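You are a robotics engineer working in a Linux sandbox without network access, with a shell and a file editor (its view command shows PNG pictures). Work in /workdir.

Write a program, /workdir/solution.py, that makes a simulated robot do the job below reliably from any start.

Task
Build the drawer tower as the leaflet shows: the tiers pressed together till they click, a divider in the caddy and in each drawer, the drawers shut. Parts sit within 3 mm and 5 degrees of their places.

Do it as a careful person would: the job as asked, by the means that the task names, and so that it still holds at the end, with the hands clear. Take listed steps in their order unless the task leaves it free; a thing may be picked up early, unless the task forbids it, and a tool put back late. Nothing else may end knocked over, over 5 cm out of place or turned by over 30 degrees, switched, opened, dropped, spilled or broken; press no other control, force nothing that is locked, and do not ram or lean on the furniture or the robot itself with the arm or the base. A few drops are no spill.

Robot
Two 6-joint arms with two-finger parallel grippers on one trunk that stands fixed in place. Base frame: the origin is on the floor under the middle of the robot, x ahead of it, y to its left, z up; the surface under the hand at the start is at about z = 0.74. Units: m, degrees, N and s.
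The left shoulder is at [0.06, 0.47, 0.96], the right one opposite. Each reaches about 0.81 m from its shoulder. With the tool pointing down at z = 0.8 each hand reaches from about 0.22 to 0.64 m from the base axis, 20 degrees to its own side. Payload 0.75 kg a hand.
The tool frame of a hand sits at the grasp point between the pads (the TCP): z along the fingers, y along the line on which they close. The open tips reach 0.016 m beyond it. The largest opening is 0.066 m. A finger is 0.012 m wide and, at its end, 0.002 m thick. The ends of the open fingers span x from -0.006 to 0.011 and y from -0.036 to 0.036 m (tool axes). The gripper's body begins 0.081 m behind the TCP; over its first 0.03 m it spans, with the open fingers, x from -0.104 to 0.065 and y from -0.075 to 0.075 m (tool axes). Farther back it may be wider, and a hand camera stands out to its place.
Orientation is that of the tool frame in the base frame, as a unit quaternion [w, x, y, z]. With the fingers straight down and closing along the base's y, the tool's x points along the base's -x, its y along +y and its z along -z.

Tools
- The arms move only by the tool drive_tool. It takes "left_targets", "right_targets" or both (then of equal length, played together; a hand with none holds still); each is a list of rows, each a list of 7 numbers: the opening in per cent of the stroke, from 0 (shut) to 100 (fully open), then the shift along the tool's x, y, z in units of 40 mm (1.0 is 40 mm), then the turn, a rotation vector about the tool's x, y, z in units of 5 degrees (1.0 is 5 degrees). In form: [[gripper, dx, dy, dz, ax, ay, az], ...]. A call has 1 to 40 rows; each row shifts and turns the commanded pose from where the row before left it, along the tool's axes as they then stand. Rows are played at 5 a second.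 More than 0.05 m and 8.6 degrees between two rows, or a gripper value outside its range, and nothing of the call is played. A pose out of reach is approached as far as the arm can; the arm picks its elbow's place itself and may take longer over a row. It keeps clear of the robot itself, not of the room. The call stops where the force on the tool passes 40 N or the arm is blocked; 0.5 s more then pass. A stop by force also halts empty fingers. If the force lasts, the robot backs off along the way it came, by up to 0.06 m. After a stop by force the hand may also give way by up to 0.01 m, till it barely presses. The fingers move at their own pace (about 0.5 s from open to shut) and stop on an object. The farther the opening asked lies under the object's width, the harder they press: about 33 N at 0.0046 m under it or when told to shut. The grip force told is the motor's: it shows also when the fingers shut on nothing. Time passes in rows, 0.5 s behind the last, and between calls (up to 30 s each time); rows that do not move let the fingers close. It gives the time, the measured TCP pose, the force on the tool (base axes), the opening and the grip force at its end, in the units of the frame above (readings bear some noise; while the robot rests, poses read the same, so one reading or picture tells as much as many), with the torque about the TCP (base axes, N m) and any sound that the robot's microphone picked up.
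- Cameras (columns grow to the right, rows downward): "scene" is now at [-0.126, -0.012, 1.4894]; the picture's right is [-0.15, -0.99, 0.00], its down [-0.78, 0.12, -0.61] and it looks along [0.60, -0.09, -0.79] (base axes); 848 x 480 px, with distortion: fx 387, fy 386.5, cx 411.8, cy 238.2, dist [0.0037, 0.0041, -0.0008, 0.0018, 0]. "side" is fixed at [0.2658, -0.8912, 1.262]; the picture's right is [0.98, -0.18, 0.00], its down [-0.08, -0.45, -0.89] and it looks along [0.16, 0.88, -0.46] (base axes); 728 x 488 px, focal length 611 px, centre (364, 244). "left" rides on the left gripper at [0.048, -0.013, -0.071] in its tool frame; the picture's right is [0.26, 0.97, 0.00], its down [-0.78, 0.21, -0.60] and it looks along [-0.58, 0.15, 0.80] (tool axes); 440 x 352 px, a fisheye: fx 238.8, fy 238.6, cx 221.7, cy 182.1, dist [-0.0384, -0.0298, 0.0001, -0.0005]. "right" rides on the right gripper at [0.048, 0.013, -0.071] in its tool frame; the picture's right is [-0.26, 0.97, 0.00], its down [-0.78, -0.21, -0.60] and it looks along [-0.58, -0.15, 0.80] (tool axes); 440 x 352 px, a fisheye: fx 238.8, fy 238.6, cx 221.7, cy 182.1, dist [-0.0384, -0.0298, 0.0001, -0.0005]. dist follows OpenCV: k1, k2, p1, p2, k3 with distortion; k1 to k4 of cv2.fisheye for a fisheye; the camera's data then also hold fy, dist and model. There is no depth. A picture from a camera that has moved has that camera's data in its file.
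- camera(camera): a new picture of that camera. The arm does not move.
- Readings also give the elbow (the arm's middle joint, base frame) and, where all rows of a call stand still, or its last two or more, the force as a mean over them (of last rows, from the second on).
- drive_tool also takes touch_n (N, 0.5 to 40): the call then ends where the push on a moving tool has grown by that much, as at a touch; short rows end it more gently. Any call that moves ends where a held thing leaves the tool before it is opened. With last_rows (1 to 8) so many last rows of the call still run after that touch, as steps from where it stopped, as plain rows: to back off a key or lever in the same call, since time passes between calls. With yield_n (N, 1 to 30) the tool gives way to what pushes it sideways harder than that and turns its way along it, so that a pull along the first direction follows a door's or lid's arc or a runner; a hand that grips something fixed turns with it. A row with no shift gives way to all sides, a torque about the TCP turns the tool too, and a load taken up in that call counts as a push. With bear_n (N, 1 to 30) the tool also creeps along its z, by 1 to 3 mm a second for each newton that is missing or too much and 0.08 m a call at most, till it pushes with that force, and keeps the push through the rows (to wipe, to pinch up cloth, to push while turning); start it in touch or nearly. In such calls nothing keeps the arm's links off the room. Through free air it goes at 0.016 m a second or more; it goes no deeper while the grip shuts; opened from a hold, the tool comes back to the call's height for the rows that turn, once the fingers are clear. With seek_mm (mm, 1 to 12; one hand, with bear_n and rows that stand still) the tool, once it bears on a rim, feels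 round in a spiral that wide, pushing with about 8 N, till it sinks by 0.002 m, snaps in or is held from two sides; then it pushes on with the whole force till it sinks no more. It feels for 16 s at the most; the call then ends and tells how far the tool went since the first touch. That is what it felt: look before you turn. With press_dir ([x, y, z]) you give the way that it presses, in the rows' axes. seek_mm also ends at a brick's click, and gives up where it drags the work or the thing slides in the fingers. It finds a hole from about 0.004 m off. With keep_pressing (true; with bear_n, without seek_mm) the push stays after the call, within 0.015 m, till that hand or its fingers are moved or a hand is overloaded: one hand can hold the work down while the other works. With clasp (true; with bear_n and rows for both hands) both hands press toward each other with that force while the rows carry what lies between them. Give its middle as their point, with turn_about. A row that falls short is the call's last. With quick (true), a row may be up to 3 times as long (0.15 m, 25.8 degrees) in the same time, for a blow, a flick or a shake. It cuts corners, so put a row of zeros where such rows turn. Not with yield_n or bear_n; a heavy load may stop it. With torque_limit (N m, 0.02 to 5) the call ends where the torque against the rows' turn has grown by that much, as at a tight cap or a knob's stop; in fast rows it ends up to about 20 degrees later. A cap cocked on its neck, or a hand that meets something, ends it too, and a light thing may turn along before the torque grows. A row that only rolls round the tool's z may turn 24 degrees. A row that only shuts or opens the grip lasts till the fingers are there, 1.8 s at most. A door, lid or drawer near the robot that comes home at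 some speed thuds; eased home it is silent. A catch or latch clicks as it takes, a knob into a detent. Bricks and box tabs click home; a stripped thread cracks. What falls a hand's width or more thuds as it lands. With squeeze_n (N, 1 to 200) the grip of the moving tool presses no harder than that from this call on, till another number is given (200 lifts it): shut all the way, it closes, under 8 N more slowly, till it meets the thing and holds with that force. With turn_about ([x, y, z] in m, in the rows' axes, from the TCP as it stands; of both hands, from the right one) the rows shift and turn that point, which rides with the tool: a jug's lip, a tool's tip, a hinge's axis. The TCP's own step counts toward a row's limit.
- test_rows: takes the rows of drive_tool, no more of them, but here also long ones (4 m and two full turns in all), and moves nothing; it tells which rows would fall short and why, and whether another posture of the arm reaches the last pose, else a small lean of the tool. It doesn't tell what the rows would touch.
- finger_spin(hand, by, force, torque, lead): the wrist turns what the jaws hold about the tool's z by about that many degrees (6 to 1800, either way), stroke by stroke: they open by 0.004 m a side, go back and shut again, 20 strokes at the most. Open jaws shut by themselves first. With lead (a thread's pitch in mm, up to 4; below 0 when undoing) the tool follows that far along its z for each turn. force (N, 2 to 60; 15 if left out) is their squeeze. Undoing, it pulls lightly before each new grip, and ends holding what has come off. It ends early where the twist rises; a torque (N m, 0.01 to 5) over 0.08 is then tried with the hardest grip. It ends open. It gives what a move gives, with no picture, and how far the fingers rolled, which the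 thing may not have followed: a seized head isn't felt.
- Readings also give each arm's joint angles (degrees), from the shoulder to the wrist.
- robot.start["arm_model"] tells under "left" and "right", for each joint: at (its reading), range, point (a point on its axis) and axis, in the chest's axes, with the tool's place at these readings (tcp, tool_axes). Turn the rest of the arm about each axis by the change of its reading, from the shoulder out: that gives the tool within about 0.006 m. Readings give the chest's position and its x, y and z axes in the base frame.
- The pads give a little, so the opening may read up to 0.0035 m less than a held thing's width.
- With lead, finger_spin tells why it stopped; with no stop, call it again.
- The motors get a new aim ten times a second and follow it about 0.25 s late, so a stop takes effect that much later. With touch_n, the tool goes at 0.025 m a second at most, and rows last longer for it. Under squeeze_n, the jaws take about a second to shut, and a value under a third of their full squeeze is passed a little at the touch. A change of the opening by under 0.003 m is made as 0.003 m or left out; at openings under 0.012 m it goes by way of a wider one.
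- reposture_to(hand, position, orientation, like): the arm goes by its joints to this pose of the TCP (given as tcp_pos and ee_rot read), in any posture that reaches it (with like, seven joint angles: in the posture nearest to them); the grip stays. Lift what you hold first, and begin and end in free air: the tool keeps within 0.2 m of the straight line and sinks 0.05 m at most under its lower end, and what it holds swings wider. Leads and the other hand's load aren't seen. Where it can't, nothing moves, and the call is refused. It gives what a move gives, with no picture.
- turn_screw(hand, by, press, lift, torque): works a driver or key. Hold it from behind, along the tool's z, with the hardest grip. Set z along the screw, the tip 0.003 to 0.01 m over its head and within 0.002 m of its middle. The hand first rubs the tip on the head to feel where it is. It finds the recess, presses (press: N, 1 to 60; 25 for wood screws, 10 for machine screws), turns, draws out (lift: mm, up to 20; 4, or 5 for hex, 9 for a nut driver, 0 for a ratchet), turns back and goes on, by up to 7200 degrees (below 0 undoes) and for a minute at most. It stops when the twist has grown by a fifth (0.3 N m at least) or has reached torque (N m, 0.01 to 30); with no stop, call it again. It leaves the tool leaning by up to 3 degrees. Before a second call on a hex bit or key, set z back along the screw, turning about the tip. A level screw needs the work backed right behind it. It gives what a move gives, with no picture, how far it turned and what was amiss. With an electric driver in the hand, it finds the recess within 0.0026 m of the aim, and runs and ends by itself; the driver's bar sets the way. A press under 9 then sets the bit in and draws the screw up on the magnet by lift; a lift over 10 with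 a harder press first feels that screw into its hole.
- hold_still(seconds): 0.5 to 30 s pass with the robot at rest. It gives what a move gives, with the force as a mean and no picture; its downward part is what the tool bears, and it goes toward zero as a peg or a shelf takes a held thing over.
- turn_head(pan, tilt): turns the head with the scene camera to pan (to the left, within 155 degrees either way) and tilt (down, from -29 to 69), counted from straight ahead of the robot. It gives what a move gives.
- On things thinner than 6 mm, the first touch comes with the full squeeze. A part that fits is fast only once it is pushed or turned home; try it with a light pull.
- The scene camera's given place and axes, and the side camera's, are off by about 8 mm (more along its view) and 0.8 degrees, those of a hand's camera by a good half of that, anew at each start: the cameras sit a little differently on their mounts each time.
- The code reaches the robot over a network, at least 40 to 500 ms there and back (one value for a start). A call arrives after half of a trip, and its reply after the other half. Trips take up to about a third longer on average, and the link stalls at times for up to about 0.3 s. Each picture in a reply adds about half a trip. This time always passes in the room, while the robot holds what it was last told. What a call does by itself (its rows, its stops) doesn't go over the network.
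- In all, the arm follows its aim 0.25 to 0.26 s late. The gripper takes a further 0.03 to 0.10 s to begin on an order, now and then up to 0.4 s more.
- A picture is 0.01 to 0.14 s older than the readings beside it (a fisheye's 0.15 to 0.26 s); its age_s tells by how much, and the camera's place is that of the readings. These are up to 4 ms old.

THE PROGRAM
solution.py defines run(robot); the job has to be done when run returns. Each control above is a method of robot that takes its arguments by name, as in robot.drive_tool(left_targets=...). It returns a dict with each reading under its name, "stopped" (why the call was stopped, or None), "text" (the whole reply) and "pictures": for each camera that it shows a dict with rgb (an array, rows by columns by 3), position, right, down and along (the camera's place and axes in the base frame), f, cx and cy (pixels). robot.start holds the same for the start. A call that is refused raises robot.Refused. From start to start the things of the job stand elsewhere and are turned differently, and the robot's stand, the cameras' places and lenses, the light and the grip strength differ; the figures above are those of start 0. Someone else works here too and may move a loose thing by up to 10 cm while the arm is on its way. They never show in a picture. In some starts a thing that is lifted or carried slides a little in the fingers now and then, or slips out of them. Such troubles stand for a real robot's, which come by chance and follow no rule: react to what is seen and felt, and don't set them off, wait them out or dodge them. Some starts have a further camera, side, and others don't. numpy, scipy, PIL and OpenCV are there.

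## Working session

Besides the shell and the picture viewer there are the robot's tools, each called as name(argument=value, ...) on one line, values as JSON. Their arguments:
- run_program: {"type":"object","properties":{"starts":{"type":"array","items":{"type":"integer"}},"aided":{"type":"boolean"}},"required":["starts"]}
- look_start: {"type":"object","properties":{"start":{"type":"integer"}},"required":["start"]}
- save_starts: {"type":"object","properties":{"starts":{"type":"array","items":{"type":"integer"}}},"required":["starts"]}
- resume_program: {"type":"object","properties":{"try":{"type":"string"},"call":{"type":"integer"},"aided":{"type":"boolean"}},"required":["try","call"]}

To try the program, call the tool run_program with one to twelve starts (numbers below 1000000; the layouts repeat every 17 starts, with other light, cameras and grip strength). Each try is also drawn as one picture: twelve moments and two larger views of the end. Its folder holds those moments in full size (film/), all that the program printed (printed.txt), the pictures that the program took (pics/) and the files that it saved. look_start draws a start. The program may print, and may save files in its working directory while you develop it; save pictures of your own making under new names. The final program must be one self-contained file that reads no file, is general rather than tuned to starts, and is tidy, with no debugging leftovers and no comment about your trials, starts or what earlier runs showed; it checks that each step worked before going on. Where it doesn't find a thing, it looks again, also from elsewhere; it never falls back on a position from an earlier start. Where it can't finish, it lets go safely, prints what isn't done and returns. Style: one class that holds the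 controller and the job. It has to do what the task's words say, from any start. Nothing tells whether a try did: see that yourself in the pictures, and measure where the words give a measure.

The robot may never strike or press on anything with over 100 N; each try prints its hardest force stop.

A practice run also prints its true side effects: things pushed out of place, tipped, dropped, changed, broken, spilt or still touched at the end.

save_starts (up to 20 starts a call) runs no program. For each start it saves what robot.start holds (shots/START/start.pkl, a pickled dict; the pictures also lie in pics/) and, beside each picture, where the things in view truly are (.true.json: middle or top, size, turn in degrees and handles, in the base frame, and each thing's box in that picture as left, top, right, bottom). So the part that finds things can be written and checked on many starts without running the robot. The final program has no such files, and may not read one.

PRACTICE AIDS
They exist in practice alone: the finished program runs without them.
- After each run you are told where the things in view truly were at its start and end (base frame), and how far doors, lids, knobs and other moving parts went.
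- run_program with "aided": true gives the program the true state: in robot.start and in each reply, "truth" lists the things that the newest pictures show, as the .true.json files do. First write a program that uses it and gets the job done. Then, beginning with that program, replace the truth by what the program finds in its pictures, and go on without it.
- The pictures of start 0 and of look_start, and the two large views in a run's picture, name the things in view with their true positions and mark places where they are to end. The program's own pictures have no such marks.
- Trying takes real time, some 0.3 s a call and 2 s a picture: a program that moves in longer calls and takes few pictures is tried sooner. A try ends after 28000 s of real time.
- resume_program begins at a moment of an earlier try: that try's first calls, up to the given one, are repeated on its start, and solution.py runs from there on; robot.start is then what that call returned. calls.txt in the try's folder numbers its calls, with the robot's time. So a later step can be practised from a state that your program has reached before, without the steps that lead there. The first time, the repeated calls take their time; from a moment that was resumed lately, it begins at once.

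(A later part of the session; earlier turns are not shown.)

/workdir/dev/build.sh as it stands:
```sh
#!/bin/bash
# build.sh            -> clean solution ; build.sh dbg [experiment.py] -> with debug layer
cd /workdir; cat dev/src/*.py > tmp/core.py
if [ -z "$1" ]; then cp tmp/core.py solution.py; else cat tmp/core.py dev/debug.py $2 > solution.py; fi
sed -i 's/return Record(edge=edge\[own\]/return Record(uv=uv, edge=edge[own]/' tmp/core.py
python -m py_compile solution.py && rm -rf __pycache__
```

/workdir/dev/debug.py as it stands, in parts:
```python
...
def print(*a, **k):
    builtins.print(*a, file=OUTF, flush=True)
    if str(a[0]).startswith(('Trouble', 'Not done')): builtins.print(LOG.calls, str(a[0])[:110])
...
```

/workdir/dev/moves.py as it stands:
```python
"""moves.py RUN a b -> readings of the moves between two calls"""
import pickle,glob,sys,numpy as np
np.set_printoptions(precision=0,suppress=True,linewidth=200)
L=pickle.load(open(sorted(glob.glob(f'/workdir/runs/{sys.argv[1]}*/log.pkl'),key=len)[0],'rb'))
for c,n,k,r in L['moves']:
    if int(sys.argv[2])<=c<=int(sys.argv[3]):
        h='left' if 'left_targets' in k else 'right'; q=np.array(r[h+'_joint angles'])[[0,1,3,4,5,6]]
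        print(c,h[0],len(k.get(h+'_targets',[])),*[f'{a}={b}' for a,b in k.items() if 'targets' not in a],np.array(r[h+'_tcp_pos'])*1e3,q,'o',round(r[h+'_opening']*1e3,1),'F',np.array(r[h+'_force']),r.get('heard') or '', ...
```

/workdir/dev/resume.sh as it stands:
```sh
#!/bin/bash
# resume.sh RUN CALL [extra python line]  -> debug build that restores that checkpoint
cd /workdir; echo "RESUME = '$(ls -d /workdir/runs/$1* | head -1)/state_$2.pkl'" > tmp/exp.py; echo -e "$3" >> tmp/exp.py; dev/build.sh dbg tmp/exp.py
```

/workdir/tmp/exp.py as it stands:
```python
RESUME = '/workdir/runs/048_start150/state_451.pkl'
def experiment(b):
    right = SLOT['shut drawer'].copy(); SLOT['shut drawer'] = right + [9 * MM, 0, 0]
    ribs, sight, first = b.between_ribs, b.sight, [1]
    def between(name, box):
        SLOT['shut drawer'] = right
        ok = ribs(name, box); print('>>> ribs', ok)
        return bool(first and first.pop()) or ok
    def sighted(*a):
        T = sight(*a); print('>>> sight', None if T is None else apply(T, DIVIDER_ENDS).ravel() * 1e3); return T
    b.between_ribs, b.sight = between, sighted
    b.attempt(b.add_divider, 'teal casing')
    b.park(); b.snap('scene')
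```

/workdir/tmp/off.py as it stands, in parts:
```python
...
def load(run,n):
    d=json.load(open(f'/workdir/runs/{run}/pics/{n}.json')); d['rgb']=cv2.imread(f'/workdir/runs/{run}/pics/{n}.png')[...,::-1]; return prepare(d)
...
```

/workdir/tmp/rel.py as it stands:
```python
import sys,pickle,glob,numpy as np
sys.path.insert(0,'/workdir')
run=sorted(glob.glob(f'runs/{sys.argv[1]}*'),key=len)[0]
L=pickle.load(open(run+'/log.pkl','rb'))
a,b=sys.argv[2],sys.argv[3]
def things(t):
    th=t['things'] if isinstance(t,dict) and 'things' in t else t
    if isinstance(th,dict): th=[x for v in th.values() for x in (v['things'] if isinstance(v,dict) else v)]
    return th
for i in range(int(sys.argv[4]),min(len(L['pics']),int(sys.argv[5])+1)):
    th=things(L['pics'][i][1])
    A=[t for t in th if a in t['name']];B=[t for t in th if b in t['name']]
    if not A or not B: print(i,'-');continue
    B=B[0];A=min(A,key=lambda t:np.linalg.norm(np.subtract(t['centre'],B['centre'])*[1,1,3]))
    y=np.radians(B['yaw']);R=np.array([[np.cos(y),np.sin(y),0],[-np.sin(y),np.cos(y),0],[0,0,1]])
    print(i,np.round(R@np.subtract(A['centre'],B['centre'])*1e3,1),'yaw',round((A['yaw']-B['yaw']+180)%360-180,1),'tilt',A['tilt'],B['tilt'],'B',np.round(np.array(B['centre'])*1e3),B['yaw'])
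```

run_program(starts=[197,198,199,200,201,202,203,204,205,206,207,208], aided=true)

```text
start 197: the program ran to its end; ended at 1416 s after 688 calls; force stops 0; side effects: none; picture: runs/055_start197/film.png
truly, at the start (base frame, m): small cream drawer middle [0.392, 0.094, 0.773], turned -146.0 degrees; low purple divider middle [0.535, 0.18, 0.767], turned -90.0 degrees; small cream drawer middle [0.441, 0.34, 0.773], turned -45.0 degrees; low purple divider middle [0.583, 0.18, 0.767], turned -90.0 degrees; small cream drawer middle [0.601, 0.415, 0.769], turned 93.0 degrees; low purple divider middle [0.631, 0.18, 0.767], turned -90.0 degrees; tall yellow divider middle [0.585, -0.13, 0.776], turned -90.0 degrees; pink casing middle [0.402, -0.366, 0.775], turned -111.0 degrees; teal casing middle [0.394, -0.091, 0.778], turned 71.0 degrees; white brush caddy middle [0.603, -0.358, 0.785], turned 15.0 degrees; grey work board middle [0.495, 0.025, 0.752], turned -90.0 degrees; white casing middle [0.54, 0.025, 0.778], turned -90.0 degrees
truly, at the end (base frame, m): small cream drawer middle [0.385, -0.021, 0.781], turned -179.0 degrees; low purple divider middle [0.386, -0.035, 0.778], turned 1.0 degrees; small cream drawer middle [0.384, -0.021, 0.827], turned -179.0 degrees; low purple divider middle [0.385, -0.035, 0.825], turned 1.0 degrees; small cream drawer middle [0.384, -0.021, 0.873], turned -179.0 degrees; low purple divider middle [0.385, -0.035, 0.871], turned 1.0 degrees; tall yellow divider middle [0.385, -0.042, 0.922], turned -179.0 degrees; pink casing middle [0.385, -0.034, 0.825], turned -179.0 degrees; teal casing middle [0.385, -0.034, 0.871], turned -179.0 degrees; white brush caddy middle [0.385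, -0.034, 0.925], turned -179.0 degrees

start 198: the program ran to its end; ended at 1483 s after 886 calls; force stops 0; side effects: none; picture: runs/055_start198/film.png
truly, at the start (base frame, m): small cream drawer middle [0.415, 0.148, 0.773], turned 171.0 degrees; low purple divider middle [0.564, 0.112, 0.767], turned -102.0 degrees; small cream drawer middle [0.484, 0.336, 0.773], turned -157.0 degrees; low purple divider middle [0.611, 0.102, 0.767], turned -102.0 degrees; small cream drawer middle [0.616, 0.248, 0.773], turned -14.0 degrees; low purple divider middle [0.658, 0.092, 0.767], turned -102.0 degrees; tall yellow divider middle [0.549, -0.202, 0.776], turned -102.0 degrees; pink casing middle [0.385, -0.339, 0.778], turned 107.0 degrees; teal casing middle [0.396, -0.095, 0.778], turned 159.0 degrees; white brush caddy middle [0.543, -0.416, 0.786], turned -103.0 degrees; grey work board middle [0.493, -0.032, 0.752], turned -102.0 degrees; white casing middle [0.537, -0.041, 0.778], turned -102.0 degrees
truly, at the end (base frame, m): small cream drawer middle [0.393, -0.04, 0.781], turned 178.0 degrees; low purple divider middle [0.393, -0.053, 0.778], turned -2.0 degrees; small cream drawer middle [0.392, -0.04, 0.873], turned 179.0 degrees; low purple divider middle [0.393, -0.053, 0.825], turned -1.0 degrees; small cream drawer middle [0.393, -0.04, 0.827], turned 179.0 degrees; low purple divider middle [0.392, -0.053, 0.871], turned -1.0 degrees; tall yellow divider middle [0.392, -0.06, 0.922], turned 179.0 degrees; pink casing middle [0.392, -0.053, 0.825], turned 179.0 degrees; teal casing middle [0.392, -0.053, 0.871], turned 179.0 degrees; white brush caddy middle [0.392, -0.053, 0.925], turned 179.0 degrees
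394 Trouble: the teal casing has slipped out of the fingers.
669 Trouble: the purple divider 3 does not go into its slots.

start 199: the program ran to its end; ended at 1675 s after 866 calls; force stops 4, the hardest at 40 N; side effects: none; picture: runs/055_start199/film.png
truly, at the start (base frame, m): small cream drawer middle [0.404, 0.088, 0.773], turned 56.0 degrees; low purple divider middle [0.558, 0.138, 0.767], turned -97.0 degrees; small cream drawer middle [0.439, 0.363, 0.773], turned -150.0 degrees; low purple divider middle [0.606, 0.132, 0.767], turned -97.0 degrees; small cream drawer middle [0.623, 0.354, 0.772], turned 149.0 degrees; low purple divider middle [0.654, 0.126, 0.767], turned -97.0 degrees; tall yellow divider middle [0.569, -0.176, 0.776], turned -97.0 degrees; pink casing middle [0.34, -0.379, 0.776], turned 20.0 degrees; teal casing middle [0.473, -0.217, 0.778], turned -178.0 degrees; white brush caddy middle [0.636, -0.334, 0.785], turned 106.0 degrees; grey work board middle [0.499, -0.011, 0.752], turned -97.0 degrees; white casing middle [0.544, -0.017, 0.778], turned -97.0 degrees
truly, at the end (base frame, m): small cream drawer middle [0.405, -0.087, 0.781], turned -179.0 degrees; low purple divider middle [0.405, -0.1, 0.778], turned 1.0 degrees; small cream drawer middle [0.405, -0.089, 0.827], turned -179.0 degrees; low purple divider middle [0.405, -0.103, 0.824], turned 1.0 degrees; small cream drawer middle [0.405, -0.089, 0.873], turned -179.0 degrees; low purple divider middle [0.405, -0.102, 0.871], turned 1.0 degrees; tall yellow divider middle [0.406, -0.113, 0.922], turned -179.0 degrees; pink casing middle [0.406, -0.105, 0.824], turned -179.0 degrees; teal casing middle [0.406, -0.105, 0.871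], turned -179.0 degrees; white brush caddy middle [0.406, -0.105, 0.925], turned -179.0 degrees
714 Trouble: the right arm stopped: stopped in row 2 (right hand): the force on the tool passed its limit at 40 N 
737 Trouble: the caddy does not click.
758 Trouble: the caddy does not click.
779 Trouble: the right arm stopped: stopped in row 2 (right hand): the force on the tool passed its limit at 40 N 
802 Trouble: the right arm stopped: stopped in row 2 (right hand): the force on the tool passed its limit at 40 N 
822 Trouble: the right arm stopped: stopped in row 2 (right hand): the force on the tool passed its limit at 40 N 
845 Trouble: the caddy does not click.
865 Trouble: the caddy does not click.
866 Not done: shutting the drawers.

start 200: the program ran to its end; ended at 1298 s after 637 calls; force stops 0; side effects: none; picture: runs/055_start200/film.png
truly, at the start (base frame, m): small cream drawer middle [0.368, 0.151, 0.773], turned 58.0 degrees; low purple divider middle [0.5, 0.137, 0.767], turned -99.0 degrees; small cream drawer middle [0.393, 0.303, 0.773], turned 106.0 degrees; low purple divider middle [0.548, 0.13, 0.767], turned -99.0 degrees; small cream drawer middle [0.573, 0.29, 0.773], turned 37.0 degrees; low purple divider middle [0.595, 0.122, 0.767], turned -99.0 degrees; tall yellow divider middle [0.501, -0.177, 0.776], turned -99.0 degrees; pink casing middle [0.298, -0.359, 0.778], turned 86.0 degrees; teal casing middle [0.371, -0.197, 0.778], turned -23.0 degrees; white brush caddy middle [0.536, -0.397, 0.786], turned 22.0 degrees; grey work board middle [0.437, -0.01, 0.752], turned -99.0 degrees; white casing middle [0.481, -0.017, 0.778], turned -99.0 degrees
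truly, at the end (base frame, m): small cream drawer middle [0.355, -0.008, 0.781], turned -180.0 degrees; low purple divider middle [0.355, -0.021, 0.778], turned 0.0 degrees; small cream drawer middle [0.353, -0.008, 0.827], turned -180.0 degrees; low purple divider middle [0.354, -0.022, 0.825], turned 0.0 degrees; small cream drawer middle [0.353, -0.008, 0.873], turned 180.0 degrees; low purple divider middle [0.353, -0.021, 0.871], turned 0.0 degrees; tall yellow divider middle [0.354, -0.029, 0.922], turned 180.0 degrees; pink casing middle [0.354, -0.021, 0.825], turned -180.0 degrees; teal casing middle [0.354, -0.021, 0.871], turned 180.0 degrees; white brush caddy middle [0.354, -0.021, 0.925], turned 180.0 degrees

start 201: the program ran to its end; ended at 1352 s after 748 calls; force stops 0; side effects: none; picture: runs/055_start201/film.png
truly, at the start (base frame, m): small cream drawer middle [0.345, 0.104, 0.773], turned -175.0 degrees; low purple divider middle [0.491, 0.121, 0.767], turned -98.0 degrees; small cream drawer middle [0.443, 0.285, 0.773], turned -147.0 degrees; low purple divider middle [0.539, 0.114, 0.767], turned -98.0 degrees; small cream drawer middle [0.6, 0.233, 0.773], turned -112.0 degrees; low purple divider middle [0.586, 0.108, 0.767], turned -98.0 degrees; tall yellow divider middle [0.499, -0.193, 0.776], turned -98.0 degrees; pink casing middle [0.338, -0.323, 0.778], turned -78.0 degrees; teal casing middle [0.323, -0.067, 0.778], turned 176.0 degrees; white brush caddy middle [0.498, -0.389, 0.786], turned -46.0 degrees; grey work board middle [0.43, -0.027, 0.752], turned -98.0 degrees; white casing middle [0.475, -0.033, 0.778], turned -98.0 degrees
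truly, at the end (base frame, m): small cream drawer middle [0.334, -0.013, 0.781], turned 177.0 degrees; low purple divider middle [0.334, -0.026, 0.778], turned -3.0 degrees; small cream drawer middle [0.336, -0.013, 0.827], turned 177.0 degrees; low purple divider middle [0.335, -0.027, 0.825], turned -3.0 degrees; small cream drawer middle [0.335, -0.013, 0.873], turned 177.0 degrees; low purple divider middle [0.335, -0.026, 0.871], turned -3.0 degrees; tall yellow divider middle [0.334, -0.033, 0.922], turned 177.0 degrees; pink casing middle [0.335, -0.026, 0.825], turned 177.0 degrees; teal casing middle [0.335, -0.026, 0.871], turned 177.0 degrees; white brush caddy middle [0.335, -0.026, 0.925], turned 177.0 degrees
406 Trouble: the teal casing is not where it should be.
466 Trouble: the teal casing sits on the rim of the pink casing.

start 202: the program ran to its end; ended at 1362 s after 701 calls; force stops 0; side effects: none; picture: runs/055_start202/film.png
truly, at the start (base frame, m): small cream drawer middle [0.366, 0.123, 0.773], turned -48.0 degrees; low purple divider middle [0.535, 0.169, 0.767], turned -100.0 degrees; small cream drawer middle [0.413, 0.334, 0.773], turned 75.0 degrees; low purple divider middle [0.582, 0.161, 0.767], turned -100.0 degrees; small cream drawer middle [0.584, 0.359, 0.773], turned 43.0 degrees; low purple divider middle [0.63, 0.153, 0.767], turned -100.0 degrees; tall yellow divider middle [0.531, -0.145, 0.776], turned -100.0 degrees; pink casing middle [0.333, -0.346, 0.775], turned -96.0 degrees; teal casing middle [0.355, -0.115, 0.778], turned 86.0 degrees; white brush caddy middle [0.6, -0.303, 0.784], turned 57.0 degrees; grey work board middle [0.469, 0.023, 0.752], turned -100.0 degrees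; white casing middle [0.513, 0.016, 0.778], turned -100.0 degrees
truly, at the end (base frame, m): small cream drawer middle [0.359, -0.052, 0.781], turned -178.0 degrees; low purple divider middle [0.36, -0.066, 0.778], turned 2.0 degrees; small cream drawer middle [0.36, -0.052, 0.827], turned -178.0 degrees; low purple divider middle [0.361, -0.066, 0.825], turned 2.0 degrees; small cream drawer middle [0.36, -0.052, 0.873], turned -178.0 degrees; low purple divider middle [0.36, -0.066, 0.871], turned 2.0 degrees; tall yellow divider middle [0.361, -0.073, 0.922], turned -179.0 degrees; pink casing middle [0.36, -0.065, 0.825], turned -178.0 degrees; teal casing middle [0.36, -0.065, 0.871], turned -178.0 degrees; white brush caddy middle [0.36, -0.065, 0.925], turned -179.0 degrees

start 203: the program ran to its end; ended at 1327 s after 664 calls; force stops 0; side effects: none; picture: runs/055_start203/film.png
truly, at the start (base frame, m): small cream drawer middle [0.311, 0.215, 0.773], turned -113.0 degrees; low purple divider middle [0.411, 0.228, 0.767], turned -88.0 degrees; small cream drawer middle [0.261, 0.413, 0.773], turned 70.0 degrees; low purple divider middle [0.459, 0.23, 0.767], turned -88.0 degrees; small cream drawer middle [0.446, 0.402, 0.773], turned -174.0 degrees; low purple divider middle [0.507, 0.232, 0.767], turned -88.0 degrees; tall yellow divider middle [0.474, -0.08, 0.776], turned -88.0 degrees; pink casing middle [0.349, -0.324, 0.775], turned -179.0 degrees; teal casing middle [0.359, -0.139, 0.778], turned -124.0 degrees; white brush caddy middle [0.53, -0.232, 0.786], turned 138.0 degrees; white casing middle [0.422, 0.073, 0.778], turned -88.0 degrees; grey work board middle [0.377, 0.071, 0.752], turned -88.0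 degrees; drawer tower leaflet middle [0.731, 0.16, 0.873], turned -77.0 degrees; towel middle [0.702, 0.537, 0.766], its own corners [[0.712, 0.444, 0.743], [0.765, 0.534, 0.743], [0.75, 0.651, 0.743], [0.653, 0.457, 0.773]], 20% lying open
truly, at the end (base frame, m): small cream drawer middle [0.301, 0.006, 0.781], turned -179.0 degrees; low purple divider middle [0.301, -0.007, 0.778], turned 1.0 degrees; small cream drawer middle [0.301, 0.006, 0.827], turned -179.0 degrees; low purple divider middle [0.301, -0.007, 0.825], turned 1.0 degrees; small cream drawer middle [0.301, 0.006, 0.873], turned -179.0 degrees; low purple divider middle [0.301, -0.007, 0.871], turned 1.0 degrees; tall yellow divider middle [0.301, -0.015, 0.922], turned -179.0 degrees; pink casing middle [0.3, -0.007, 0.825], turned -179.0 degrees; teal casing middle [0.3, -0.007, 0.871], turned -179.0 degrees; white brush caddy middle [0.3, -0.007, 0.925], turned -179.0 degrees
210 Trouble: the pink casing sits on the rim of the white casing.

start 204: the program ran to its end; ended at 1201 s after 664 calls; force stops 0; side effects: none; picture: runs/055_start204/film.png
truly, at the start (base frame, m): small cream drawer middle [0.388, 0.112, 0.773], turned 83.0 degrees; low purple divider middle [0.501, 0.124, 0.767], turned -102.0 degrees; small cream drawer middle [0.434, 0.315, 0.773], turned 81.0 degrees; low purple divider middle [0.548, 0.114, 0.767], turned -102.0 degrees; small cream drawer middle [0.577, 0.276, 0.773], turned 172.0 degrees; low purple divider middle [0.595, 0.104, 0.767], turned -102.0 degrees; tall yellow divider middle [0.486, -0.19, 0.776], turned -102.0 degrees; pink casing middle [0.319, -0.362, 0.778], turned -40.0 degrees; teal casing middle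 [0.36, -0.165, 0.778], turned 60.0 degrees; white brush caddy middle [0.483, -0.411, 0.786], turned -19.0 degrees; grey work board middle [0.43, -0.02, 0.752], turned -102.0 degrees; white casing middle [0.474, -0.029, 0.778], turned -102.0 degrees
truly, at the end (base frame, m): small cream drawer middle [0.335, -0.006, 0.781], turned 179.0 degrees; low purple divider middle [0.336, -0.019, 0.778], turned -1.0 degrees; small cream drawer middle [0.335, -0.006, 0.827], turned 179.0 degrees; low purple divider middle [0.335, -0.019, 0.825], turned -1.0 degrees; small cream drawer middle [0.335, -0.006, 0.873], turned 179.0 degrees; low purple divider middle [0.335, -0.019, 0.871], turned -1.0 degrees; tall yellow divider middle [0.335, -0.026, 0.922], turned 179.0 degrees; pink casing middle [0.336, -0.018, 0.825], turned 179.0 degrees; teal casing middle [0.336, -0.018, 0.871], turned 179.0 degrees; white brush caddy middle [0.336, -0.018, 0.925], turned 179.0 degrees

start 205: the program ran to its end; ended at 1452 s after 686 calls; force stops 0; side effects: none; picture: runs/055_start205/film.png
truly, at the start (base frame, m): small cream drawer middle [0.367, 0.158, 0.773], turned 152.0 degrees; low purple divider middle [0.518, 0.12, 0.767], turned -100.0 degrees; small cream drawer middle [0.428, 0.347, 0.773], turned 65.0 degrees; low purple divider middle [0.565, 0.111, 0.767], turned -100.0 degrees; small cream drawer middle [0.593, 0.277, 0.773], turned 61.0 degrees; low purple divider middle [0.612, 0.103, 0.767], turned -100.0 degrees; tall yellow divider middle [0.512, -0.194, 0.776], turned -100.0 degrees; pink casing middle [0.318, -0.393, 0.776], turned -155.0 degrees; teal casing middle [0.338, -0.044, 0.778], turned -107.0 degrees; white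 brush caddy middle [0.513, -0.393, 0.786], turned 35.0 degrees; grey work board middle [0.451, -0.026, 0.752], turned -100.0 degrees; white casing middle [0.495, -0.034, 0.778], turned -100.0 degrees
truly, at the end (base frame, m): small cream drawer middle [0.357, -0.008, 0.781], turned -180.0 degrees; low purple divider middle [0.357, -0.021, 0.778], turned 0.0 degrees; small cream drawer middle [0.356, -0.008, 0.827], turned -180.0 degrees; low purple divider middle [0.356, -0.022, 0.825], turned 0.0 degrees; small cream drawer middle [0.357, -0.008, 0.873], turned -180.0 degrees; low purple divider middle [0.358, -0.021, 0.871], turned 0.0 degrees; tall yellow divider middle [0.357, -0.029, 0.922], turned -180.0 degrees; pink casing middle [0.357, -0.021, 0.825], turned -180.0 degrees; teal casing middle [0.357, -0.021, 0.871], turned -180.0 degrees; white brush caddy middle [0.357, -0.021, 0.925], turned -180.0 degrees

start 206: the program ran to its end; ended at 1231 s after 704 calls; force stops 0; side effects: none; picture: runs/055_start206/film.png
truly, at the start (base frame, m): small cream drawer middle [0.378, 0.095, 0.773], turned -124.0 degrees; low purple divider middle [0.536, 0.103, 0.767], turned -104.0 degrees; small cream drawer middle [0.465, 0.338, 0.773], turned 25.0 degrees; low purple divider middle [0.582, 0.092, 0.767], turned -104.0 degrees; small cream drawer middle [0.613, 0.228, 0.773], turned -102.0 degrees; low purple divider middle [0.629, 0.08, 0.767], turned -104.0 degrees; tall yellow divider middle [0.51, -0.21, 0.776], turned -104.0 degrees; pink casing middle [0.286, -0.363, 0.778], turned -122.0 degrees; teal casing middle [0.326, -0.151, 0.778], turned 170.0 degrees; white brush caddy middle [0.5, -0.425, 0.786],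 turned -144.0 degrees; white casing middle [0.504, -0.049, 0.778], turned -104.0 degrees; grey work board middle [0.46, -0.038, 0.752], turned -104.0 degrees
truly, at the end (base frame, m): small cream drawer middle [0.357, -0.046, 0.781], turned 167.0 degrees; low purple divider middle [0.355, -0.059, 0.778], turned -13.0 degrees; small cream drawer middle [0.356, -0.046, 0.873], turned 167.0 degrees; low purple divider middle [0.353, -0.059, 0.825], turned -13.0 degrees; small cream drawer middle [0.356, -0.046, 0.827], turned 167.0 degrees; low purple divider middle [0.353, -0.059, 0.871], turned -13.0 degrees; tall yellow divider middle [0.352, -0.066, 0.922], turned 167.0 degrees; pink casing middle [0.354, -0.058, 0.825], turned 167.0 degrees; teal casing middle [0.354, -0.058, 0.871], turned 167.0 degrees; white brush caddy middle [0.354, -0.058, 0.925], turned 167.0 degrees

start 207: the program ran to its end; ended at 1273 s after 694 calls; force stops 0; side effects: none; picture: runs/055_start207/film.png
truly, at the start (base frame, m): small cream drawer middle [0.343, 0.215, 0.773], turned -84.0 degrees; low purple divider middle [0.467, 0.212, 0.767], turned -87.0 degrees; small cream drawer middle [0.293, 0.39, 0.773], turned 173.0 degrees; low purple divider middle [0.514, 0.215, 0.767], turned -87.0 degrees; small cream drawer middle [0.487, 0.414, 0.773], turned -14.0 degrees; low purple divider middle [0.562, 0.217, 0.767], turned -87.0 degrees; tall yellow divider middle [0.533, -0.095, 0.776], turned -87.0 degrees; pink casing middle [0.345, -0.244, 0.778], turned 99.0 degrees; teal casing middle [0.325, 0.047, 0.778], turned 161.0 degrees; white brush caddy middle [0.632, -0.264, 0.784], turned -169.0 degrees; grey work board middle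 [0.435, 0.055, 0.752], turned -87.0 degrees; white casing middle [0.48, 0.058, 0.778], turned -87.0 degrees
truly, at the end (base frame, m): small cream drawer middle [0.35, -0.018, 0.781], turned 179.0 degrees; low purple divider middle [0.35, -0.032, 0.778], turned -1.0 degrees; small cream drawer middle [0.351, -0.018, 0.827], turned 179.0 degrees; low purple divider middle [0.351, -0.032, 0.825], turned -1.0 degrees; small cream drawer middle [0.35, -0.018, 0.873], turned 179.0 degrees; low purple divider middle [0.35, -0.031, 0.871], turned -1.0 degrees; tall yellow divider middle [0.35, -0.039, 0.922], turned 179.0 degrees; pink casing middle [0.351, -0.031, 0.825], turned 179.0 degrees; teal casing middle [0.351, -0.031, 0.871], turned 179.0 degrees; white brush caddy middle [0.351, -0.031, 0.925], turned 179.0 degrees
97 Trouble: the drawer 2 has slid in the fingers.

start 208: the program ran to its end; ended at 1377 s after 719 calls; force stops 0; side effects: none; picture: runs/055_start208/film.png
truly, at the start (base frame, m): small cream drawer middle [0.431, 0.183, 0.773], turned -89.0 degrees; low purple divider middle [0.553, 0.169, 0.767], turned -92.0 degrees; small cream drawer middle [0.426, 0.362, 0.773], turned 139.0 degrees; low purple divider middle [0.601, 0.167, 0.767], turned -92.0 degrees; small cream drawer middle [0.591, 0.404, 0.77], turned -169.0 degrees; low purple divider middle [0.649, 0.165, 0.767], turned -92.0 degrees; tall yellow divider middle [0.59, -0.143, 0.776], turned -92.0 degrees; pink casing middle [0.383, -0.272, 0.778], turned -178.0 degrees; teal casing middle [0.405, -0.03, 0.778], turned -69.0 degrees; white brush caddy middle [0.582, -0.323, 0.786], turned -144.0 degrees; grey work board middle [0.507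, 0.016, 0.752], turned -92.0 degrees; white casing middle [0.552, 0.014, 0.778], turned -92.0 degrees
truly, at the end (base frame, m): small cream drawer middle [0.416, -0.024, 0.781], turned 176.0 degrees; low purple divider middle [0.415, -0.037, 0.778], turned -4.0 degrees; small cream drawer middle [0.416, -0.024, 0.827], turned 176.0 degrees; low purple divider middle [0.416, -0.037, 0.825], turned -4.0 degrees; small cream drawer middle [0.416, -0.024, 0.873], turned 176.0 degrees; low purple divider middle [0.415, -0.037, 0.871], turned -4.0 degrees; tall yellow divider middle [0.414, -0.044, 0.922], turned 176.0 degrees; pink casing middle [0.415, -0.037, 0.825], turned 176.0 degrees; teal casing middle [0.415, -0.037, 0.871], turned 176.0 degrees; white brush caddy middle [0.415, -0.037, 0.925], turned 176.0 degrees
```

```bash
cd /workdir && grep "^==\|!!\|press" runs/055_start199/dbg.txt | cut -c1-110 | head -32
```

```text
== find_parts []: call 0 t 0
== found_tower []: call 32 t 108.1
== add_drawer ['white casing']: call 68 t 187.3
== add_divider ['white casing']: call 115 t 286.4
== add_tier ['pink casing', 'white casing']: call 212 t 435.3
- c249 press ['pink casing']
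   !! 260 ['heard: snap']
== add_drawer ['pink casing']: call 262 t 524.8
== add_divider ['pink casing']: call 310 t 619.5
== add_tier ['teal casing', 'pink casing']: call 396 t 768.7
- c431 press ['teal casing']
   !! 443 ['heard: snap']
== add_drawer ['teal casing']: call 445 t 861.0
== add_divider ['teal casing']: call 494 t 959.7
== return_board []: call 552 t 1071.2
== add_tier ['caddy', 'teal casing']: call 583 t 1123.7
- c614 press ['caddy']
   !! 624 ['heard: snap']
== add_divider ['caddy']: call 626 t 1212.2
   !! 660 ['heard: pop']
== finish []: call 693 t 1309.3
- c696 press ['caddy']
   !! 714 ['stopped in row 2 (right hand): the force on the tool passed its limit at 40 N (the readings are fr
== get_clear: call 714 t 1349.3
- c720 press ['caddy']
== get_clear: call 737 t 1397.2
- c741 press ['caddy']
== get_clear: call 758 t 1442.6
- c762 press ['caddy']
   !! 779 ['stopped in row 2 (right hand): the force on the tool passed its limit at 40 N (the readings are fr
== get_clear: call 779 t 1486.2
- c785 press ['caddy']
```

```bash
cd /workdir && python dev/moves.py 055_start199 650 668 | cut -c1-100; grep "^> c6[4-9]\|>>>" runs/055_start199/dbg.txt | tail -14 | tr -s ' '; python tmp/rel.py 055_start199 caddy teal 160 200 | awk 'NR%4==0'; python tmp/rel.py 055_start199 pink "white casing" 160 200 | awk 'NR%4==0'
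```

```text
650 r 1 [405. -84. 984.] [ 53.  30.  62. -12.  84.  50.] o 2.1 F [ 6. 10. 11.]  
651 r 1 [404. -84. 982.] [ 53.  30.  62. -12.  84.  50.] o 1.9 F [2. 3. 8.]  
654 r 1 [404. -84. 982.] [ 53.  30.  63. -12.  83.  50.] o 1.9 F [ 6.  9. 16.]  
655 r 1 [404. -84. 982.] [ 53.  30.  63. -11.  83.  50.] o 1.9 F [ 6.  9. 14.]  
656 r 1 [404. -85. 982.] [ 53.  29.  64. -11.  82.  50.] o 1.9 F [ 5.  9. 18.]  
657 r 1 [404. -85. 982.] [ 53.  29.  64. -11.  82.  50.] o 1.9 F [-0. -0. 14.]  
658 r 1 [404. -85. 982.] [ 53.  29.  64. -11.  82.  50.] o 1.9 F [ 6.  7. 21.]  
659 r 6 [404. -83. 973.] [ 53.  30.  64. -11.  82.  51.] o 1.9 F [-10. -11.  14.]  
660 r 4 [406. -82. 972.] [ 52.  30.  64. -10.  81.  50.] o 1.9 F [ 2.  4. 26.] pop 
663 r 4 [402. -84. 987.] [ 52.  30.  61. -10.  86.  49.] o 1.9 F [-6. -7. -6.]  
666 r 3 [408. -89. 984.] [ 46.  38.  47.   5. 100.  40.] o 1.9 F [-14. -14.  -5.]  
667 r 1 [407. -86. 985.] [ 46.  41.  43.   6. 103.  42.] o 1.9 F [-15. -15.  -5.]  
668 r 1 [408. -87. 986.] [ 46.  42.  41.   5. 104.  43.] o 1.9 F [-16. -16.  -6.]  
>>> sight [ 1.8 1.3 19.5 20. ]
>>> sight [-1.6 -1.9 2.4 2.7]
>>> sight [ 0.7 0.9 18.7 18.7]
>>> sight [-0.1 -0.3 2.6 2.5]
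> c645 rel [ 2.3 10.9 58.7 1.2 -1.3 -0. ] off [-0.3 -0.6 1.2]
> c648 rel [-0.8 9.8 55.9 1.3 -0.6 -0.5] off [-0.2 -0.6 1.4]
> c653 rel [-0.1 10. 48.5 1.3 0.4 0.2] off [ 1. -0.5 1. ]
> c662 rel [-6. 7.5 38.3 0.4 16.8 -0.6] off [-0.5 0.3 0.8]
> c665 rel [-5.1 9.8 56.2 0.9 17.7 -0.7] off [-1.4 -0.5 0.6]
> c670 rel [-0.5 11.5 55.1 -1.5 -0.2 -0.3] off [-0.8 0.1 -0.4]
> c677 rel [ 0.4 10.9 46.4 0.2 -0.1 0. ] off [-0.8 -0.2 -0.1]
> c681 rel [-1.2 7.9 36.6 0.1 0.6 -0.9] off [-0.2 -0.1 0.1]
>>> sight [ 8.6 10.4 35.3 35.5]
>>> sight [9. 9.4 1.6 2. ]
163 [-1. -0. 54.] yaw 0.0 tilt 0 0 B [399. -72. 871.] 179.0
167 [ 0.  0. 54.] yaw 0.0 tilt 0 0 B [398. -72. 871.] 180.0
171 [ 0.  0. 54.] yaw 0.0 tilt 0 0 B [398. -71. 871.] -180.0
175 [ 0.  0. 54.] yaw 0.0 tilt 0 0 B [399. -89. 871.] -177.0
179 [ 0.  0. 54.] yaw 0.0 tilt 0 0 B [398. -95. 871.] -177.0
183 [ 0.  0. 54.] yaw 0.0 tilt 0 0 B [ 404. -103.  871.] -179.0
187 [ 0.  0. 54.] yaw 0.0 tilt 0 0 B [ 407. -106.  871.] -179.0
163 [ 0.  0. 46.] yaw 0.0 tilt 0 0 B [399. -72. 779.] 179.0
167 [ 0.  0. 46.] yaw 0.0 tilt 0 0 B [398. -72. 778.] 180.0
171 [ 0.  0. 46.] yaw 0.0 tilt 0 0 B [398. -71. 778.] -180.0
175 -
179 -
183 -
187 -
```

```bash
cd /workdir && grep -l "heard:.*pop" runs/*/dbg.txt runs/*/printed.txt 2>/dev/null; cat runs/*/dbg.txt | grep -o "heard: [a-z ,]*" | sort | uniq -c; for f in $(grep -l "heard:.*pop" runs/*/dbg.txt | grep -v 055_); do echo $f; grep "heard\|^- c.*\(press\|stack\|fit_\|pick\|shut\)\|Trouble" $f | grep -B4 -A6 "heard:.*pop" | cut -c1-90; done
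```

```text
runs/030_start3/dbg.txt
runs/042_start102/dbg.txt
runs/042_start103/dbg.txt
runs/042_start105/dbg.txt
runs/042_start106/dbg.txt
runs/042_start112/dbg.txt
runs/042_start114/dbg.txt
runs/042_start115/dbg.txt
runs/042_start116/dbg.txt
runs/042_start117/dbg.txt
runs/042_start118/dbg.txt
runs/055_start199/dbg.txt
     12 heard: pop
    332 heard: snap
      2 heard: thud
runs/030_start3/dbg.txt
- c410 stack ['teal casing', 'pink casing']
- c431 press ['teal casing']
Trouble: the teal casing does not click.
- c452 press ['teal casing']
   !! 460 ['heard: pop']
Trouble: the right arm stopped: stopped in row 1 (right hand): the force on the tool passe
- c476 press ['teal casing']
   !! 487 ['heard: snap']
- c491 fit_drawer ['teal casing']
- c491 pick ['drawer 3']
Trouble: the teal casing is not where it should be.
runs/042_start102/dbg.txt
- c560 press ['caddy']
   !! 569 ['heard: snap']
- c573 fit_divider ['caddy']
- c573 pick ['yellow divider']
   !! 662 ['heard: pop']
Trouble: the left arm stopped: stopped in row 1 (left hand): the force on the tool passed 
- c669 press ['caddy']
Trouble: the caddy does not click.
- c689 press ['caddy']
Trouble: the caddy does not click.
- c710 press ['caddy']
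runs/042_start103/dbg.txt
   !! 593 ['heard: snap']
- c597 fit_divider ['caddy']
- c597 pick ['yellow divider']
Trouble: the left arm stopped: stopped in row 3 (left hand): the force on the tool passed 
   !! 753 ['heard: pop']
Trouble: the left arm stopped: stopped in row 1 (left hand): the force on the tool passed 
- c760 press ['caddy']
Trouble: the caddy does not click.
- c778 press ['caddy']
Trouble: the caddy does not click.
- c798 press ['caddy']
runs/042_start105/dbg.txt
- c584 press ['caddy']
   !! 595 ['heard: snap']
- c599 fit_divider ['caddy']
- c599 pick ['yellow divider']
   !! 660 ['heard: pop']
Trouble: the left arm stopped: stopped in row 1 (left hand): the force on the tool passed 
- c668 press ['caddy']
Trouble: the caddy does not click.
- c689 press ['caddy']
Trouble: the caddy does not click.
- c709 press ['caddy']
runs/042_start106/dbg.txt
- c613 press ['caddy']
   !! 623 ['heard: snap']
- c627 fit_divider ['caddy']
- c627 pick ['yellow divider']
   !! 719 ['heard: pop']
Trouble: the left arm stopped: stopped in row 1 (left hand): the force on the tool passed 
- c728 press ['caddy']
Trouble: the caddy does not click.
- c750 press ['caddy']
Trouble: the caddy does not click.
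- c774 press ['caddy']
runs/042_start112/dbg.txt
- c586 press ['caddy']
   !! 596 ['heard: snap']
- c600 fit_divider ['caddy']
- c600 pick ['yellow divider']
   !! 663 ['heard: pop', 'stopped in row 1 (left hand): the force on the tool passed its l
Trouble: the left arm stopped: stopped in row 1 (left hand): the force on the tool passed 
- c672 press ['caddy']
Trouble: the caddy does not click.
- c691 press ['caddy']
Trouble: the caddy does not click.
- c712 press ['caddy']
runs/042_start114/dbg.txt
Trouble: the left arm stopped: stopped in row 3 (left hand): the force on the tool passed 
Trouble: the left arm stopped: stopped in row 4 (left hand): the force on the tool passed 
Trouble: the left arm stopped: stopped in row 3 (left hand): the force on the tool passed 
Trouble: the left arm stopped: stopped in row 3 (left hand): the force on the tool passed 
   !! 861 ['heard: pop', 'stopped in row 1 (left hand): the force on the tool passed its l
Trouble: the left arm stopped: stopped in row 1 (left hand): the force on the tool passed 
- c870 press ['caddy']
Trouble: the right arm stopped: stopped in row 2 (right hand): the force on the tool passe
- c894 press ['caddy']
Trouble: the right arm stopped: stopped in row 2 (right hand): the force on the tool passe
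- c917 press ['caddy']
runs/042_start115/dbg.txt
- c510 press ['caddy']
   !! 520 ['heard: snap']
- c524 fit_divider ['caddy']
- c524 pick ['yellow divider']
   !! 608 ['heard: pop']
Trouble: the left arm stopped: stopped in row 1 (left hand): the force on the tool passed 
- c615 press ['caddy']
Trouble: the caddy does not click.
- c634 press ['caddy']
Trouble: the caddy does not click.
- c654 press ['caddy']
runs/042_start116/dbg.txt
- c737 press ['caddy']
   !! 749 ['heard: snap']
- c753 fit_divider ['caddy']
- c753 pick ['yellow divider']
   !! 817 ['heard: pop']
Trouble: the left arm stopped: stopped in row 1 (left hand): the force on the tool passed 
- c824 press ['caddy']
Trouble: the right arm stopped: stopped in row 2 (right hand): the force on the tool passe
- c848 press ['caddy']
Trouble: the caddy does not click.
- c869 press ['caddy']
runs/042_start117/dbg.txt
- c574 press ['caddy']
   !! 584 ['heard: snap']
- c588 fit_divider ['caddy']
- c588 pick ['yellow divider']
   !! 679 ['heard: pop']
Trouble: the left arm stopped: stopped in row 1 (left hand): the force on the tool passed 
- c687 press ['caddy']
Trouble: the caddy does not click.
- c707 press ['caddy']
Trouble: the caddy does not click.
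- c727 press ['caddy']
runs/042_start118/dbg.txt
- c575 press ['caddy']
   !! 585 ['heard: snap']
- c589 fit_divider ['caddy']
- c589 pick ['yellow divider']
   !! 650 ['heard: pop', 'stopped in row 1 (left hand): the force on the tool passed its l
Trouble: the left arm stopped: stopped in row 1 (left hand): the force on the tool passed 
- c656 press ['caddy']
Trouble: the caddy does not click.
- c674 press ['caddy']
Trouble: the caddy does not click.
- c693 press ['caddy']
```

```bash
cd /workdir && grep -B5 "heard:.*pop" runs/042_start102/dbg.txt | cut -c1-90; python dev/moves.py 042_start102 657 663 | cut -c1-100; python dev/moves.py 030_start3 457 461 | cut -c1-100;  python dev/moves.py 030_start3 485 488 | cut -c1-100; grep "heard" runs/030_start3/dbg.txt; python dev/moves.py 055_start199 697 714 | cut -c1-90; python dev/moves.py 055_start199 619 625 | cut -c1-90
```

```text
- c648 finish []
  c650 p159 f367 left  white casing: ok 0.56/311 0.56/311 s8 [-0.5  1.   1.6 -0.  -0.1  0.
>>> ajar {'drawer 1': np.float64(0.0016543188097994932), 'drawer 2': np.float64(-7.4722362
- c650 prod ['white casing']
- c657 prod ['white casing']
   !! 662 ['heard: pop']
657 l 4 [330.  77. 918.] [ 55.  27.  80.   1.  74. 146.] o 0.0 F [-0. -0. -7.]  
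658 l 40 [313.  97. 945.] [  49.   16.   92.   16.   65. -111.] o 0.0 F [ 10. -10.   1.]  
659 l 8 [332.  84. 866.] [  49.   25.   94.   18.   54. -139.] o 0.0 F [ 2. -1.  5.]  
660 l 4 [336.  78. 848.] [  49.   28.   94.   19.   50. -140.] o 0.0 F [-8. 12. 14.]  
661 l 1 [337.  75. 847.] [  49.   28.   94.   19.   50. -140.] o 0.0 F [-9. 15. 24.]  
662 l 1 [338.  74. 847.] [  49.   28.   94.   19.   50. -140.] o 0.0 F [-9. 19. 33.] pop 
663 l 1 [338.  73. 847.] [  49.   28.   94.   19.   50. -140.] o 0.0 F [-1.  1.  3.]  stopped in row
   !! 275 ['heard: snap']
   !! 460 ['heard: pop']
   !! 487 ['heard: snap']
697 r 28 [403. -61. 982.] [51. 32. 59. -3. 82. -2.] o 0.0 F [-11. -14.  -5.]  
698 r 7 [400. -58. 930.] [52. 32. 69. -3. 70. -1.] o 0.0 F [3. 3. 4.]  
699 r 1 [398. -57. 926.] [52. 32. 70. -3. 70. -2.] o 0.0 F [ 6. 11.  8.]  
700 r 1 [397. -63. 914.] [52. 32. 72. -4. 68. -1.] o 0.0 F [ 6. 10.  6.]  
701 r 1 [400. -62. 915.] [52. 32. 72. -4. 67. -1.] o 0.0 F [-1.  0.  1.]  
702 r 1 [404. -62. 915.] [51. 32. 72. -4. 67. -1.] o 0.0 F [-1. -0.  1.]  
703 r 1 [404. -61. 915.] [51. 32. 72. -3. 66. -2.] o 0.0 F [0. 1. 4.]  
704 r 1 [401. -60. 915.] [51. 32. 72. -2. 67. -3.] o 0.0 F [1. 2. 1.]  
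705 r 2 [403. -61. 915.] [51. 33. 71. -3. 68. -2.] o 0.0 F [-10. -13.  -1.]  
706 r 2 [403. -61. 914.] [51. 33. 71. -3. 68. -2.] o 0.0 F [ 5.  5. 10.]  
707 r 2 [403. -62. 914.] [51. 33. 70. -3. 69. -2.] o 0.0 F [-2. -3. 11.]  
708 r 2 [403. -62. 914.] [51. 33. 70. -3. 69. -2.] o 0.0 F [-0. -3. 16.]  
709 r 2 [403. -62. 914.] [51. 33. 70. -2. 69. -2.] o 0.0 F [-0. -3. 19.]  
710 r 2 [402. -62. 914.] [51. 33. 70. -2. 69. -2.] o 0.0 F [ 7.  7. 27.]  
711 r 2 [402. -62. 914.] [51. 33. 70. -2. 69. -2.] o 0.0 F [ 1. -2. 26.]  
712 r 2 [402. -63. 914.] [51. 33. 70. -2. 69. -2.] o 0.0 F [-4. -6. 27.]  
713 r 2 [402. -63. 914.] [51. 33. 70. -2. 69. -2.] o 0.0 F [ 2.  2. 31.]  
714 r 2 [401. -62. 914.] [51. 33. 70. -2. 69. -2.] o 0.0 F [3. 3. 1.]  stopped in row 2 (r
619 r 1 [400. -62. 921.] [51. 32. 71. -3. 69. -2.] o 0.0 F [1. 0. 5.]  
620 r 1 [402. -61. 918.] [51. 32. 71. -3. 68. -2.] o 0.0 F [-0. -0.  4.]  
621 r 2 [402. -61. 916.] [51. 32. 71. -3. 68. -2.] o 0.0 F [4. 5. 9.]  
622 r 2 [402. -61. 916.] [51. 32. 71. -3. 68. -1.] o 0.0 F [ 6.  6. 14.]  
623 r 2 [402. -62. 915.] [51. 32. 71. -3. 68. -1.] o 0.0 F [ 2.  1. 16.]  
624 r 2 [402. -62. 914.] [51. 32. 71. -3. 68. -1.] o 0.0 F [ 8.  8. 22.] snap 
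625 r 6 [402. -61. 915.] [51. 32. 71. -3. 68. -1.] o 0.0 F [ 1.  0. -3.]  Traceback (most recent call last):
  File "/workdir/dev/moves.py", line 4, in <module>
    L=pickle.load(open(sorted(glob.glob(f'/workdir/runs/{sys.argv[1]}*/log.pkl'),key=len)[0],'rb'))
                       ~~~~~~~~~~~~~~~~~~~~~~~~~~~~~~~~~~~~~~~~~~~~~~~~~~~~~~~~~~~~~~~~~~^^^
IndexError: list index out of range
Traceback (most recent call last):
  File "/workdir/dev/moves.py", line 4, in <module>
    L=pickle.load(open(sorted(glob.glob(f'/workdir/runs/{sys.argv[1]}*/log.pkl'),key=len)[0],'rb'))
                       ~~~~~~~~~~~~~~~~~~~~~~~~~~~~~~~~~~~~~~~~~~~~~~~~~~~~~~~~~~~~~~~~~~^^^
IndexError: list index out of range
```

```bash
cd /workdir && dev/resume.sh 055_start199 693 "
def experiment(b):
    b.review()
    for h in (5, 9, 14):
        hand = b.pinch('caddy', b.all_grips('caddy', ('right',))).hand
        T = b.place(hand)
        r = b.glide(hand, shift(z=h * MM) @ T, 2 * MM); builtins.print(h, r['right_force'], gap(T, b.place(hand))[:3] * 1e3)
        b.snap('scene'); builtins.print([(t['name'][:5], t['centre'][2], t['tilt']) for t in (LOG.truth['things'] if 'things' in LOG.truth else LOG.truth) if 'casing' in t['name'] or 'caddy' in t['name']])
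        b.glide(hand, T, 2 * MM); b.set_grip(hand, RELEASE_OPEN); b.withdraw(hand)
        try:
            b.press('caddy'); builtins.print('clicked'); break
        except RuntimeError as e:
            builtins.print(str(e)[:50]); b.get_clear()
    b.park(); b.snap('scene')
"; python - <<'E'
import pickle
L=pickle.load(open('/workdir/runs/055_start199/log.pkl','rb'));t=L['pics'][-1][1];print(type(t),str(t)[:150])
E
```

```text
<class 'list'> [{'name': 'small cream drawer', 'centre': [0.405, -0.087, 0.781], 'size': [0.09, 0.13, 0.04], 'yaw': -179.0, 'tilt': 0, 'foot_top_z': [0.761, 0.801]},
```

resume_program(try="055_start199", call=693, aided=true)

```text
start 199: the program ran to its end; ended at 1466 s after 100 calls; force stops 1, the hardest at 40 N; side effects: none; picture: runs/056_start199/film.png
truly, at the start (base frame, m): small cream drawer middle [0.404, 0.088, 0.773], turned 56.0 degrees; low purple divider middle [0.558, 0.138, 0.767], turned -97.0 degrees; small cream drawer middle [0.439, 0.363, 0.773], turned -150.0 degrees; low purple divider middle [0.606, 0.132, 0.767], turned -97.0 degrees; small cream drawer middle [0.623, 0.354, 0.772], turned 149.0 degrees; low purple divider middle [0.654, 0.126, 0.767], turned -97.0 degrees; tall yellow divider middle [0.569, -0.176, 0.776], turned -97.0 degrees; pink casing middle [0.34, -0.379, 0.776], turned 20.0 degrees; teal casing middle [0.473, -0.217, 0.778], turned -178.0 degrees; white brush caddy middle [0.636, -0.334, 0.785], turned 106.0 degrees; grey work board middle [0.499, -0.011, 0.752], turned -97.0 degrees; white casing middle [0.544, -0.017, 0.778], turned -97.0 degrees
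truly, at the end (base frame, m): small cream drawer middle [0.398, -0.071, 0.781], turned -176.0 degrees; low purple divider middle [0.399, -0.084, 0.778], turned 4.0 degrees; small cream drawer middle [0.398, -0.073, 0.827], turned -176.0 degrees; low purple divider middle [0.398, -0.086, 0.824], turned 4.0 degrees; small cream drawer middle [0.398, -0.074, 0.873], turned -176.0 degrees; low purple divider middle [0.399, -0.087, 0.871], turned 4.0 degrees; tall yellow divider middle [0.4, -0.095, 0.922], turned -176.0 degrees; pink casing middle [0.399, -0.087, 0.824], turned -176.0 degrees; teal casing middle [0.399, -0.087, 0.871], turned -176.0 degrees; white brush caddy middle [0.399, -0.087, 0.925], turned -176.0 degrees
5 [-4.5, -5.1, -10.9] [ 0.63 -1.15 -2.88]
[('pink ', 0.826, 1), ('teal ', 0.873, 1), ('white', 0.927, 1), ('white', 0.778, 0)]
the right arm stopped: stopped in row 2 (right han
9 [-1.1, -1.6, -12.5] [ 2.38 -2.35 -2.42]
[('pink ', 0.827, 2), ('teal ', 0.873, 2), ('white', 0.927, 2), ('white', 0.778, 0)]
the caddy does not click
14 [-2.2, -2.3, -11.5] [ 2.59 -1.29 -7.19]
[('pink ', 0.83, 3), ('teal ', 0.876, 3), ('white', 0.93, 3), ('white', 0.778, 0)]
the caddy does not click
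```

```bash
cd /workdir && dev/resume.sh 055_start199 693 "
def experiment(b):
    for a in (10, 16, 24):
        b.review()
        hand = b.pinch('caddy', [g for g in b.all_grips('caddy', ('right',)) if abs(g.hold[0, 3]) > 0.04 and apply(g.hold, TIP)[1] < 0]).hand
        T, B = b.place(hand), b.place(BASE); side = np.sign(b.place(hand, BASE)[0, 3])
        P = B @ shift(-side * 46 * MM, 0, TIER)
        at = lambda k: P @ turn('y', -side * k * DEG) @ inv(P) @ T
        r = b.drive(hand, [b.posture(hand, at(k)) for k in range(1, a + 1)]); builtins.print(a, r['right_force'])
        b.snap('scene'); builtins.print([(t['name'][:5], t['centre'][2], t['tilt']) for t in LOG.truth if 'casing' in t['name'] or 'caddy' in t['name']])
        b.drive(hand, [b.posture(hand, at(k)) for k in range(a - 1, -1, -1)]); b.set_grip(hand, RELEASE_OPEN); b.withdraw(hand)
        b.review()
        try:
            b.press('caddy'); builtins.print('clicked'); break
        except RuntimeError as e:
            builtins.print(str(e)[:50]); b.get_clear()
    b.park(); b.snap('scene')
"
```

```text
(no output)
```

resume_program(try="055_start199", call=693, aided=true)

```text
start 199: the program ran to its end; ended at 1540 s after 111 calls; force stops 2, the hardest at 41 N; side effects: none; picture: runs/057_start199/film.png
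truly, at the start (base frame, m): small cream drawer middle [0.404, 0.088, 0.773], turned 56.0 degrees; low purple divider middle [0.558, 0.138, 0.767], turned -97.0 degrees; small cream drawer middle [0.439, 0.363, 0.773], turned -150.0 degrees; low purple divider middle [0.606, 0.132, 0.767], turned -97.0 degrees; small cream drawer middle [0.623, 0.354, 0.772], turned 149.0 degrees; low purple divider middle [0.654, 0.126, 0.767], turned -97.0 degrees; tall yellow divider middle [0.569, -0.176, 0.776], turned -97.0 degrees; pink casing middle [0.34, -0.379, 0.776], turned 20.0 degrees; teal casing middle [0.473, -0.217, 0.778], turned -178.0 degrees; white brush caddy middle [0.636, -0.334, 0.785], turned 106.0 degrees; grey work board middle [0.499, -0.011, 0.752], turned -97.0 degrees; white casing middle [0.544, -0.017, 0.778], turned -97.0 degrees
truly, at the end (base frame, m): small cream drawer middle [0.405, -0.09, 0.781], turned 180.0 degrees; low purple divider middle [0.406, -0.103, 0.778], turned 0.0 degrees; small cream drawer middle [0.425, -0.079, 0.832], turned 174.0 degrees; small cream drawer middle [0.425, -0.077, 0.878], turned 174.0 degrees; tall yellow divider middle [0.423, -0.104, 0.927], turned 174.0 degrees; pink casing middle [0.424, -0.096, 0.829], turned 174.0 degrees; teal casing middle [0.424, -0.096, 0.876], turned 174.0 degrees; white brush caddy middle [0.424, -0.096, 0.93], turned 174.0 degrees
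10 [-15.3, -17.2, -3.3]
[('pink ', 0.832, 9), ('teal ', 0.877, 9), ('white', 0.931, 9), ('white', 0.778, 0)]
the caddy does not click
16 [-3.2, -3.9, 2.2]
[('pink ', 0.836, 16), ('teal ', 0.881, 16), ('white', 0.933, 16), ('white', 0.778, 0)]
the right arm stopped: stopped in row 2 (right han
24 [-0.8, 3.4, 1.7]
[('pink ', 0.834, 14), ('teal ', 0.879, 14), ('white', 0.931, 14), ('white', 0.784, 7)]
the right arm stopped: stopped in row 2 (right han
```

```bash
cd /workdir && python tmp/rel.py 057_start199 pink "white casing" 0 30; grep "press\|heard" runs/057_start199/dbg.txt | cut -c1-80;  grep "scene white" runs/057_start199/dbg.txt | cut -c1-50
```

```text
0 -
1 [ 0.  0. 46.] yaw 0.0 tilt 0 0 B [398. -70. 778.] -178.0
2 [ 0.  0. 46.] yaw 0.0 tilt 0 0 B [398. -70. 778.] -178.0
3 [-3.   0.1 54. ] yaw 0.0 tilt 9 0 B [398. -70. 778.] -178.0
4 -
5 -
6 [ 0.  0. 48.] yaw 0.0 tilt 0 0 B [396. -80. 778.] -177.0
7 [ 0.  0. 48.] yaw 0.0 tilt 0 0 B [396. -80. 778.] -177.0
8 [-7.  -0.6 58. ] yaw -1.0 tilt 16 0 B [396. -79. 778.] -177.0
9 -
10 -
11 [ 0.  0. 48.] yaw 0.0 tilt 0 0 B [404. -88. 778.] -180.0
12 [ 0.  0. 48.] yaw 0.0 tilt 0 0 B [404. -88. 778.] -180.0
13 [-8.   0.4 50. ] yaw 1.0 tilt 14 7 B [404. -97. 784.] -177.0
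14 -
15 [-17. -18.  51.] yaw -5.0 tilt 0 0 B [ 404. -104.  778.] 180.0
16 -
- c713 press ['caddy']
- c745 press ['caddy']
- c784 press ['caddy']
  c696 p0 f0 scene white casing: ok 0.72/120 s0 [-
  c713 p4 f5 scene white casing: ok 0.66/120 s0 [-
  c729 p5 f6 scene white casing: ok 0.60/121 s0 [ 
  c745 p9 f10 scene white casing: ok 0.67/121 s0 [
  c765 p10 f11 scene white casing: ok 0.54/120 s0 
  c782 p14 f15 scene white casing: NO 0.40/119 s0 
```

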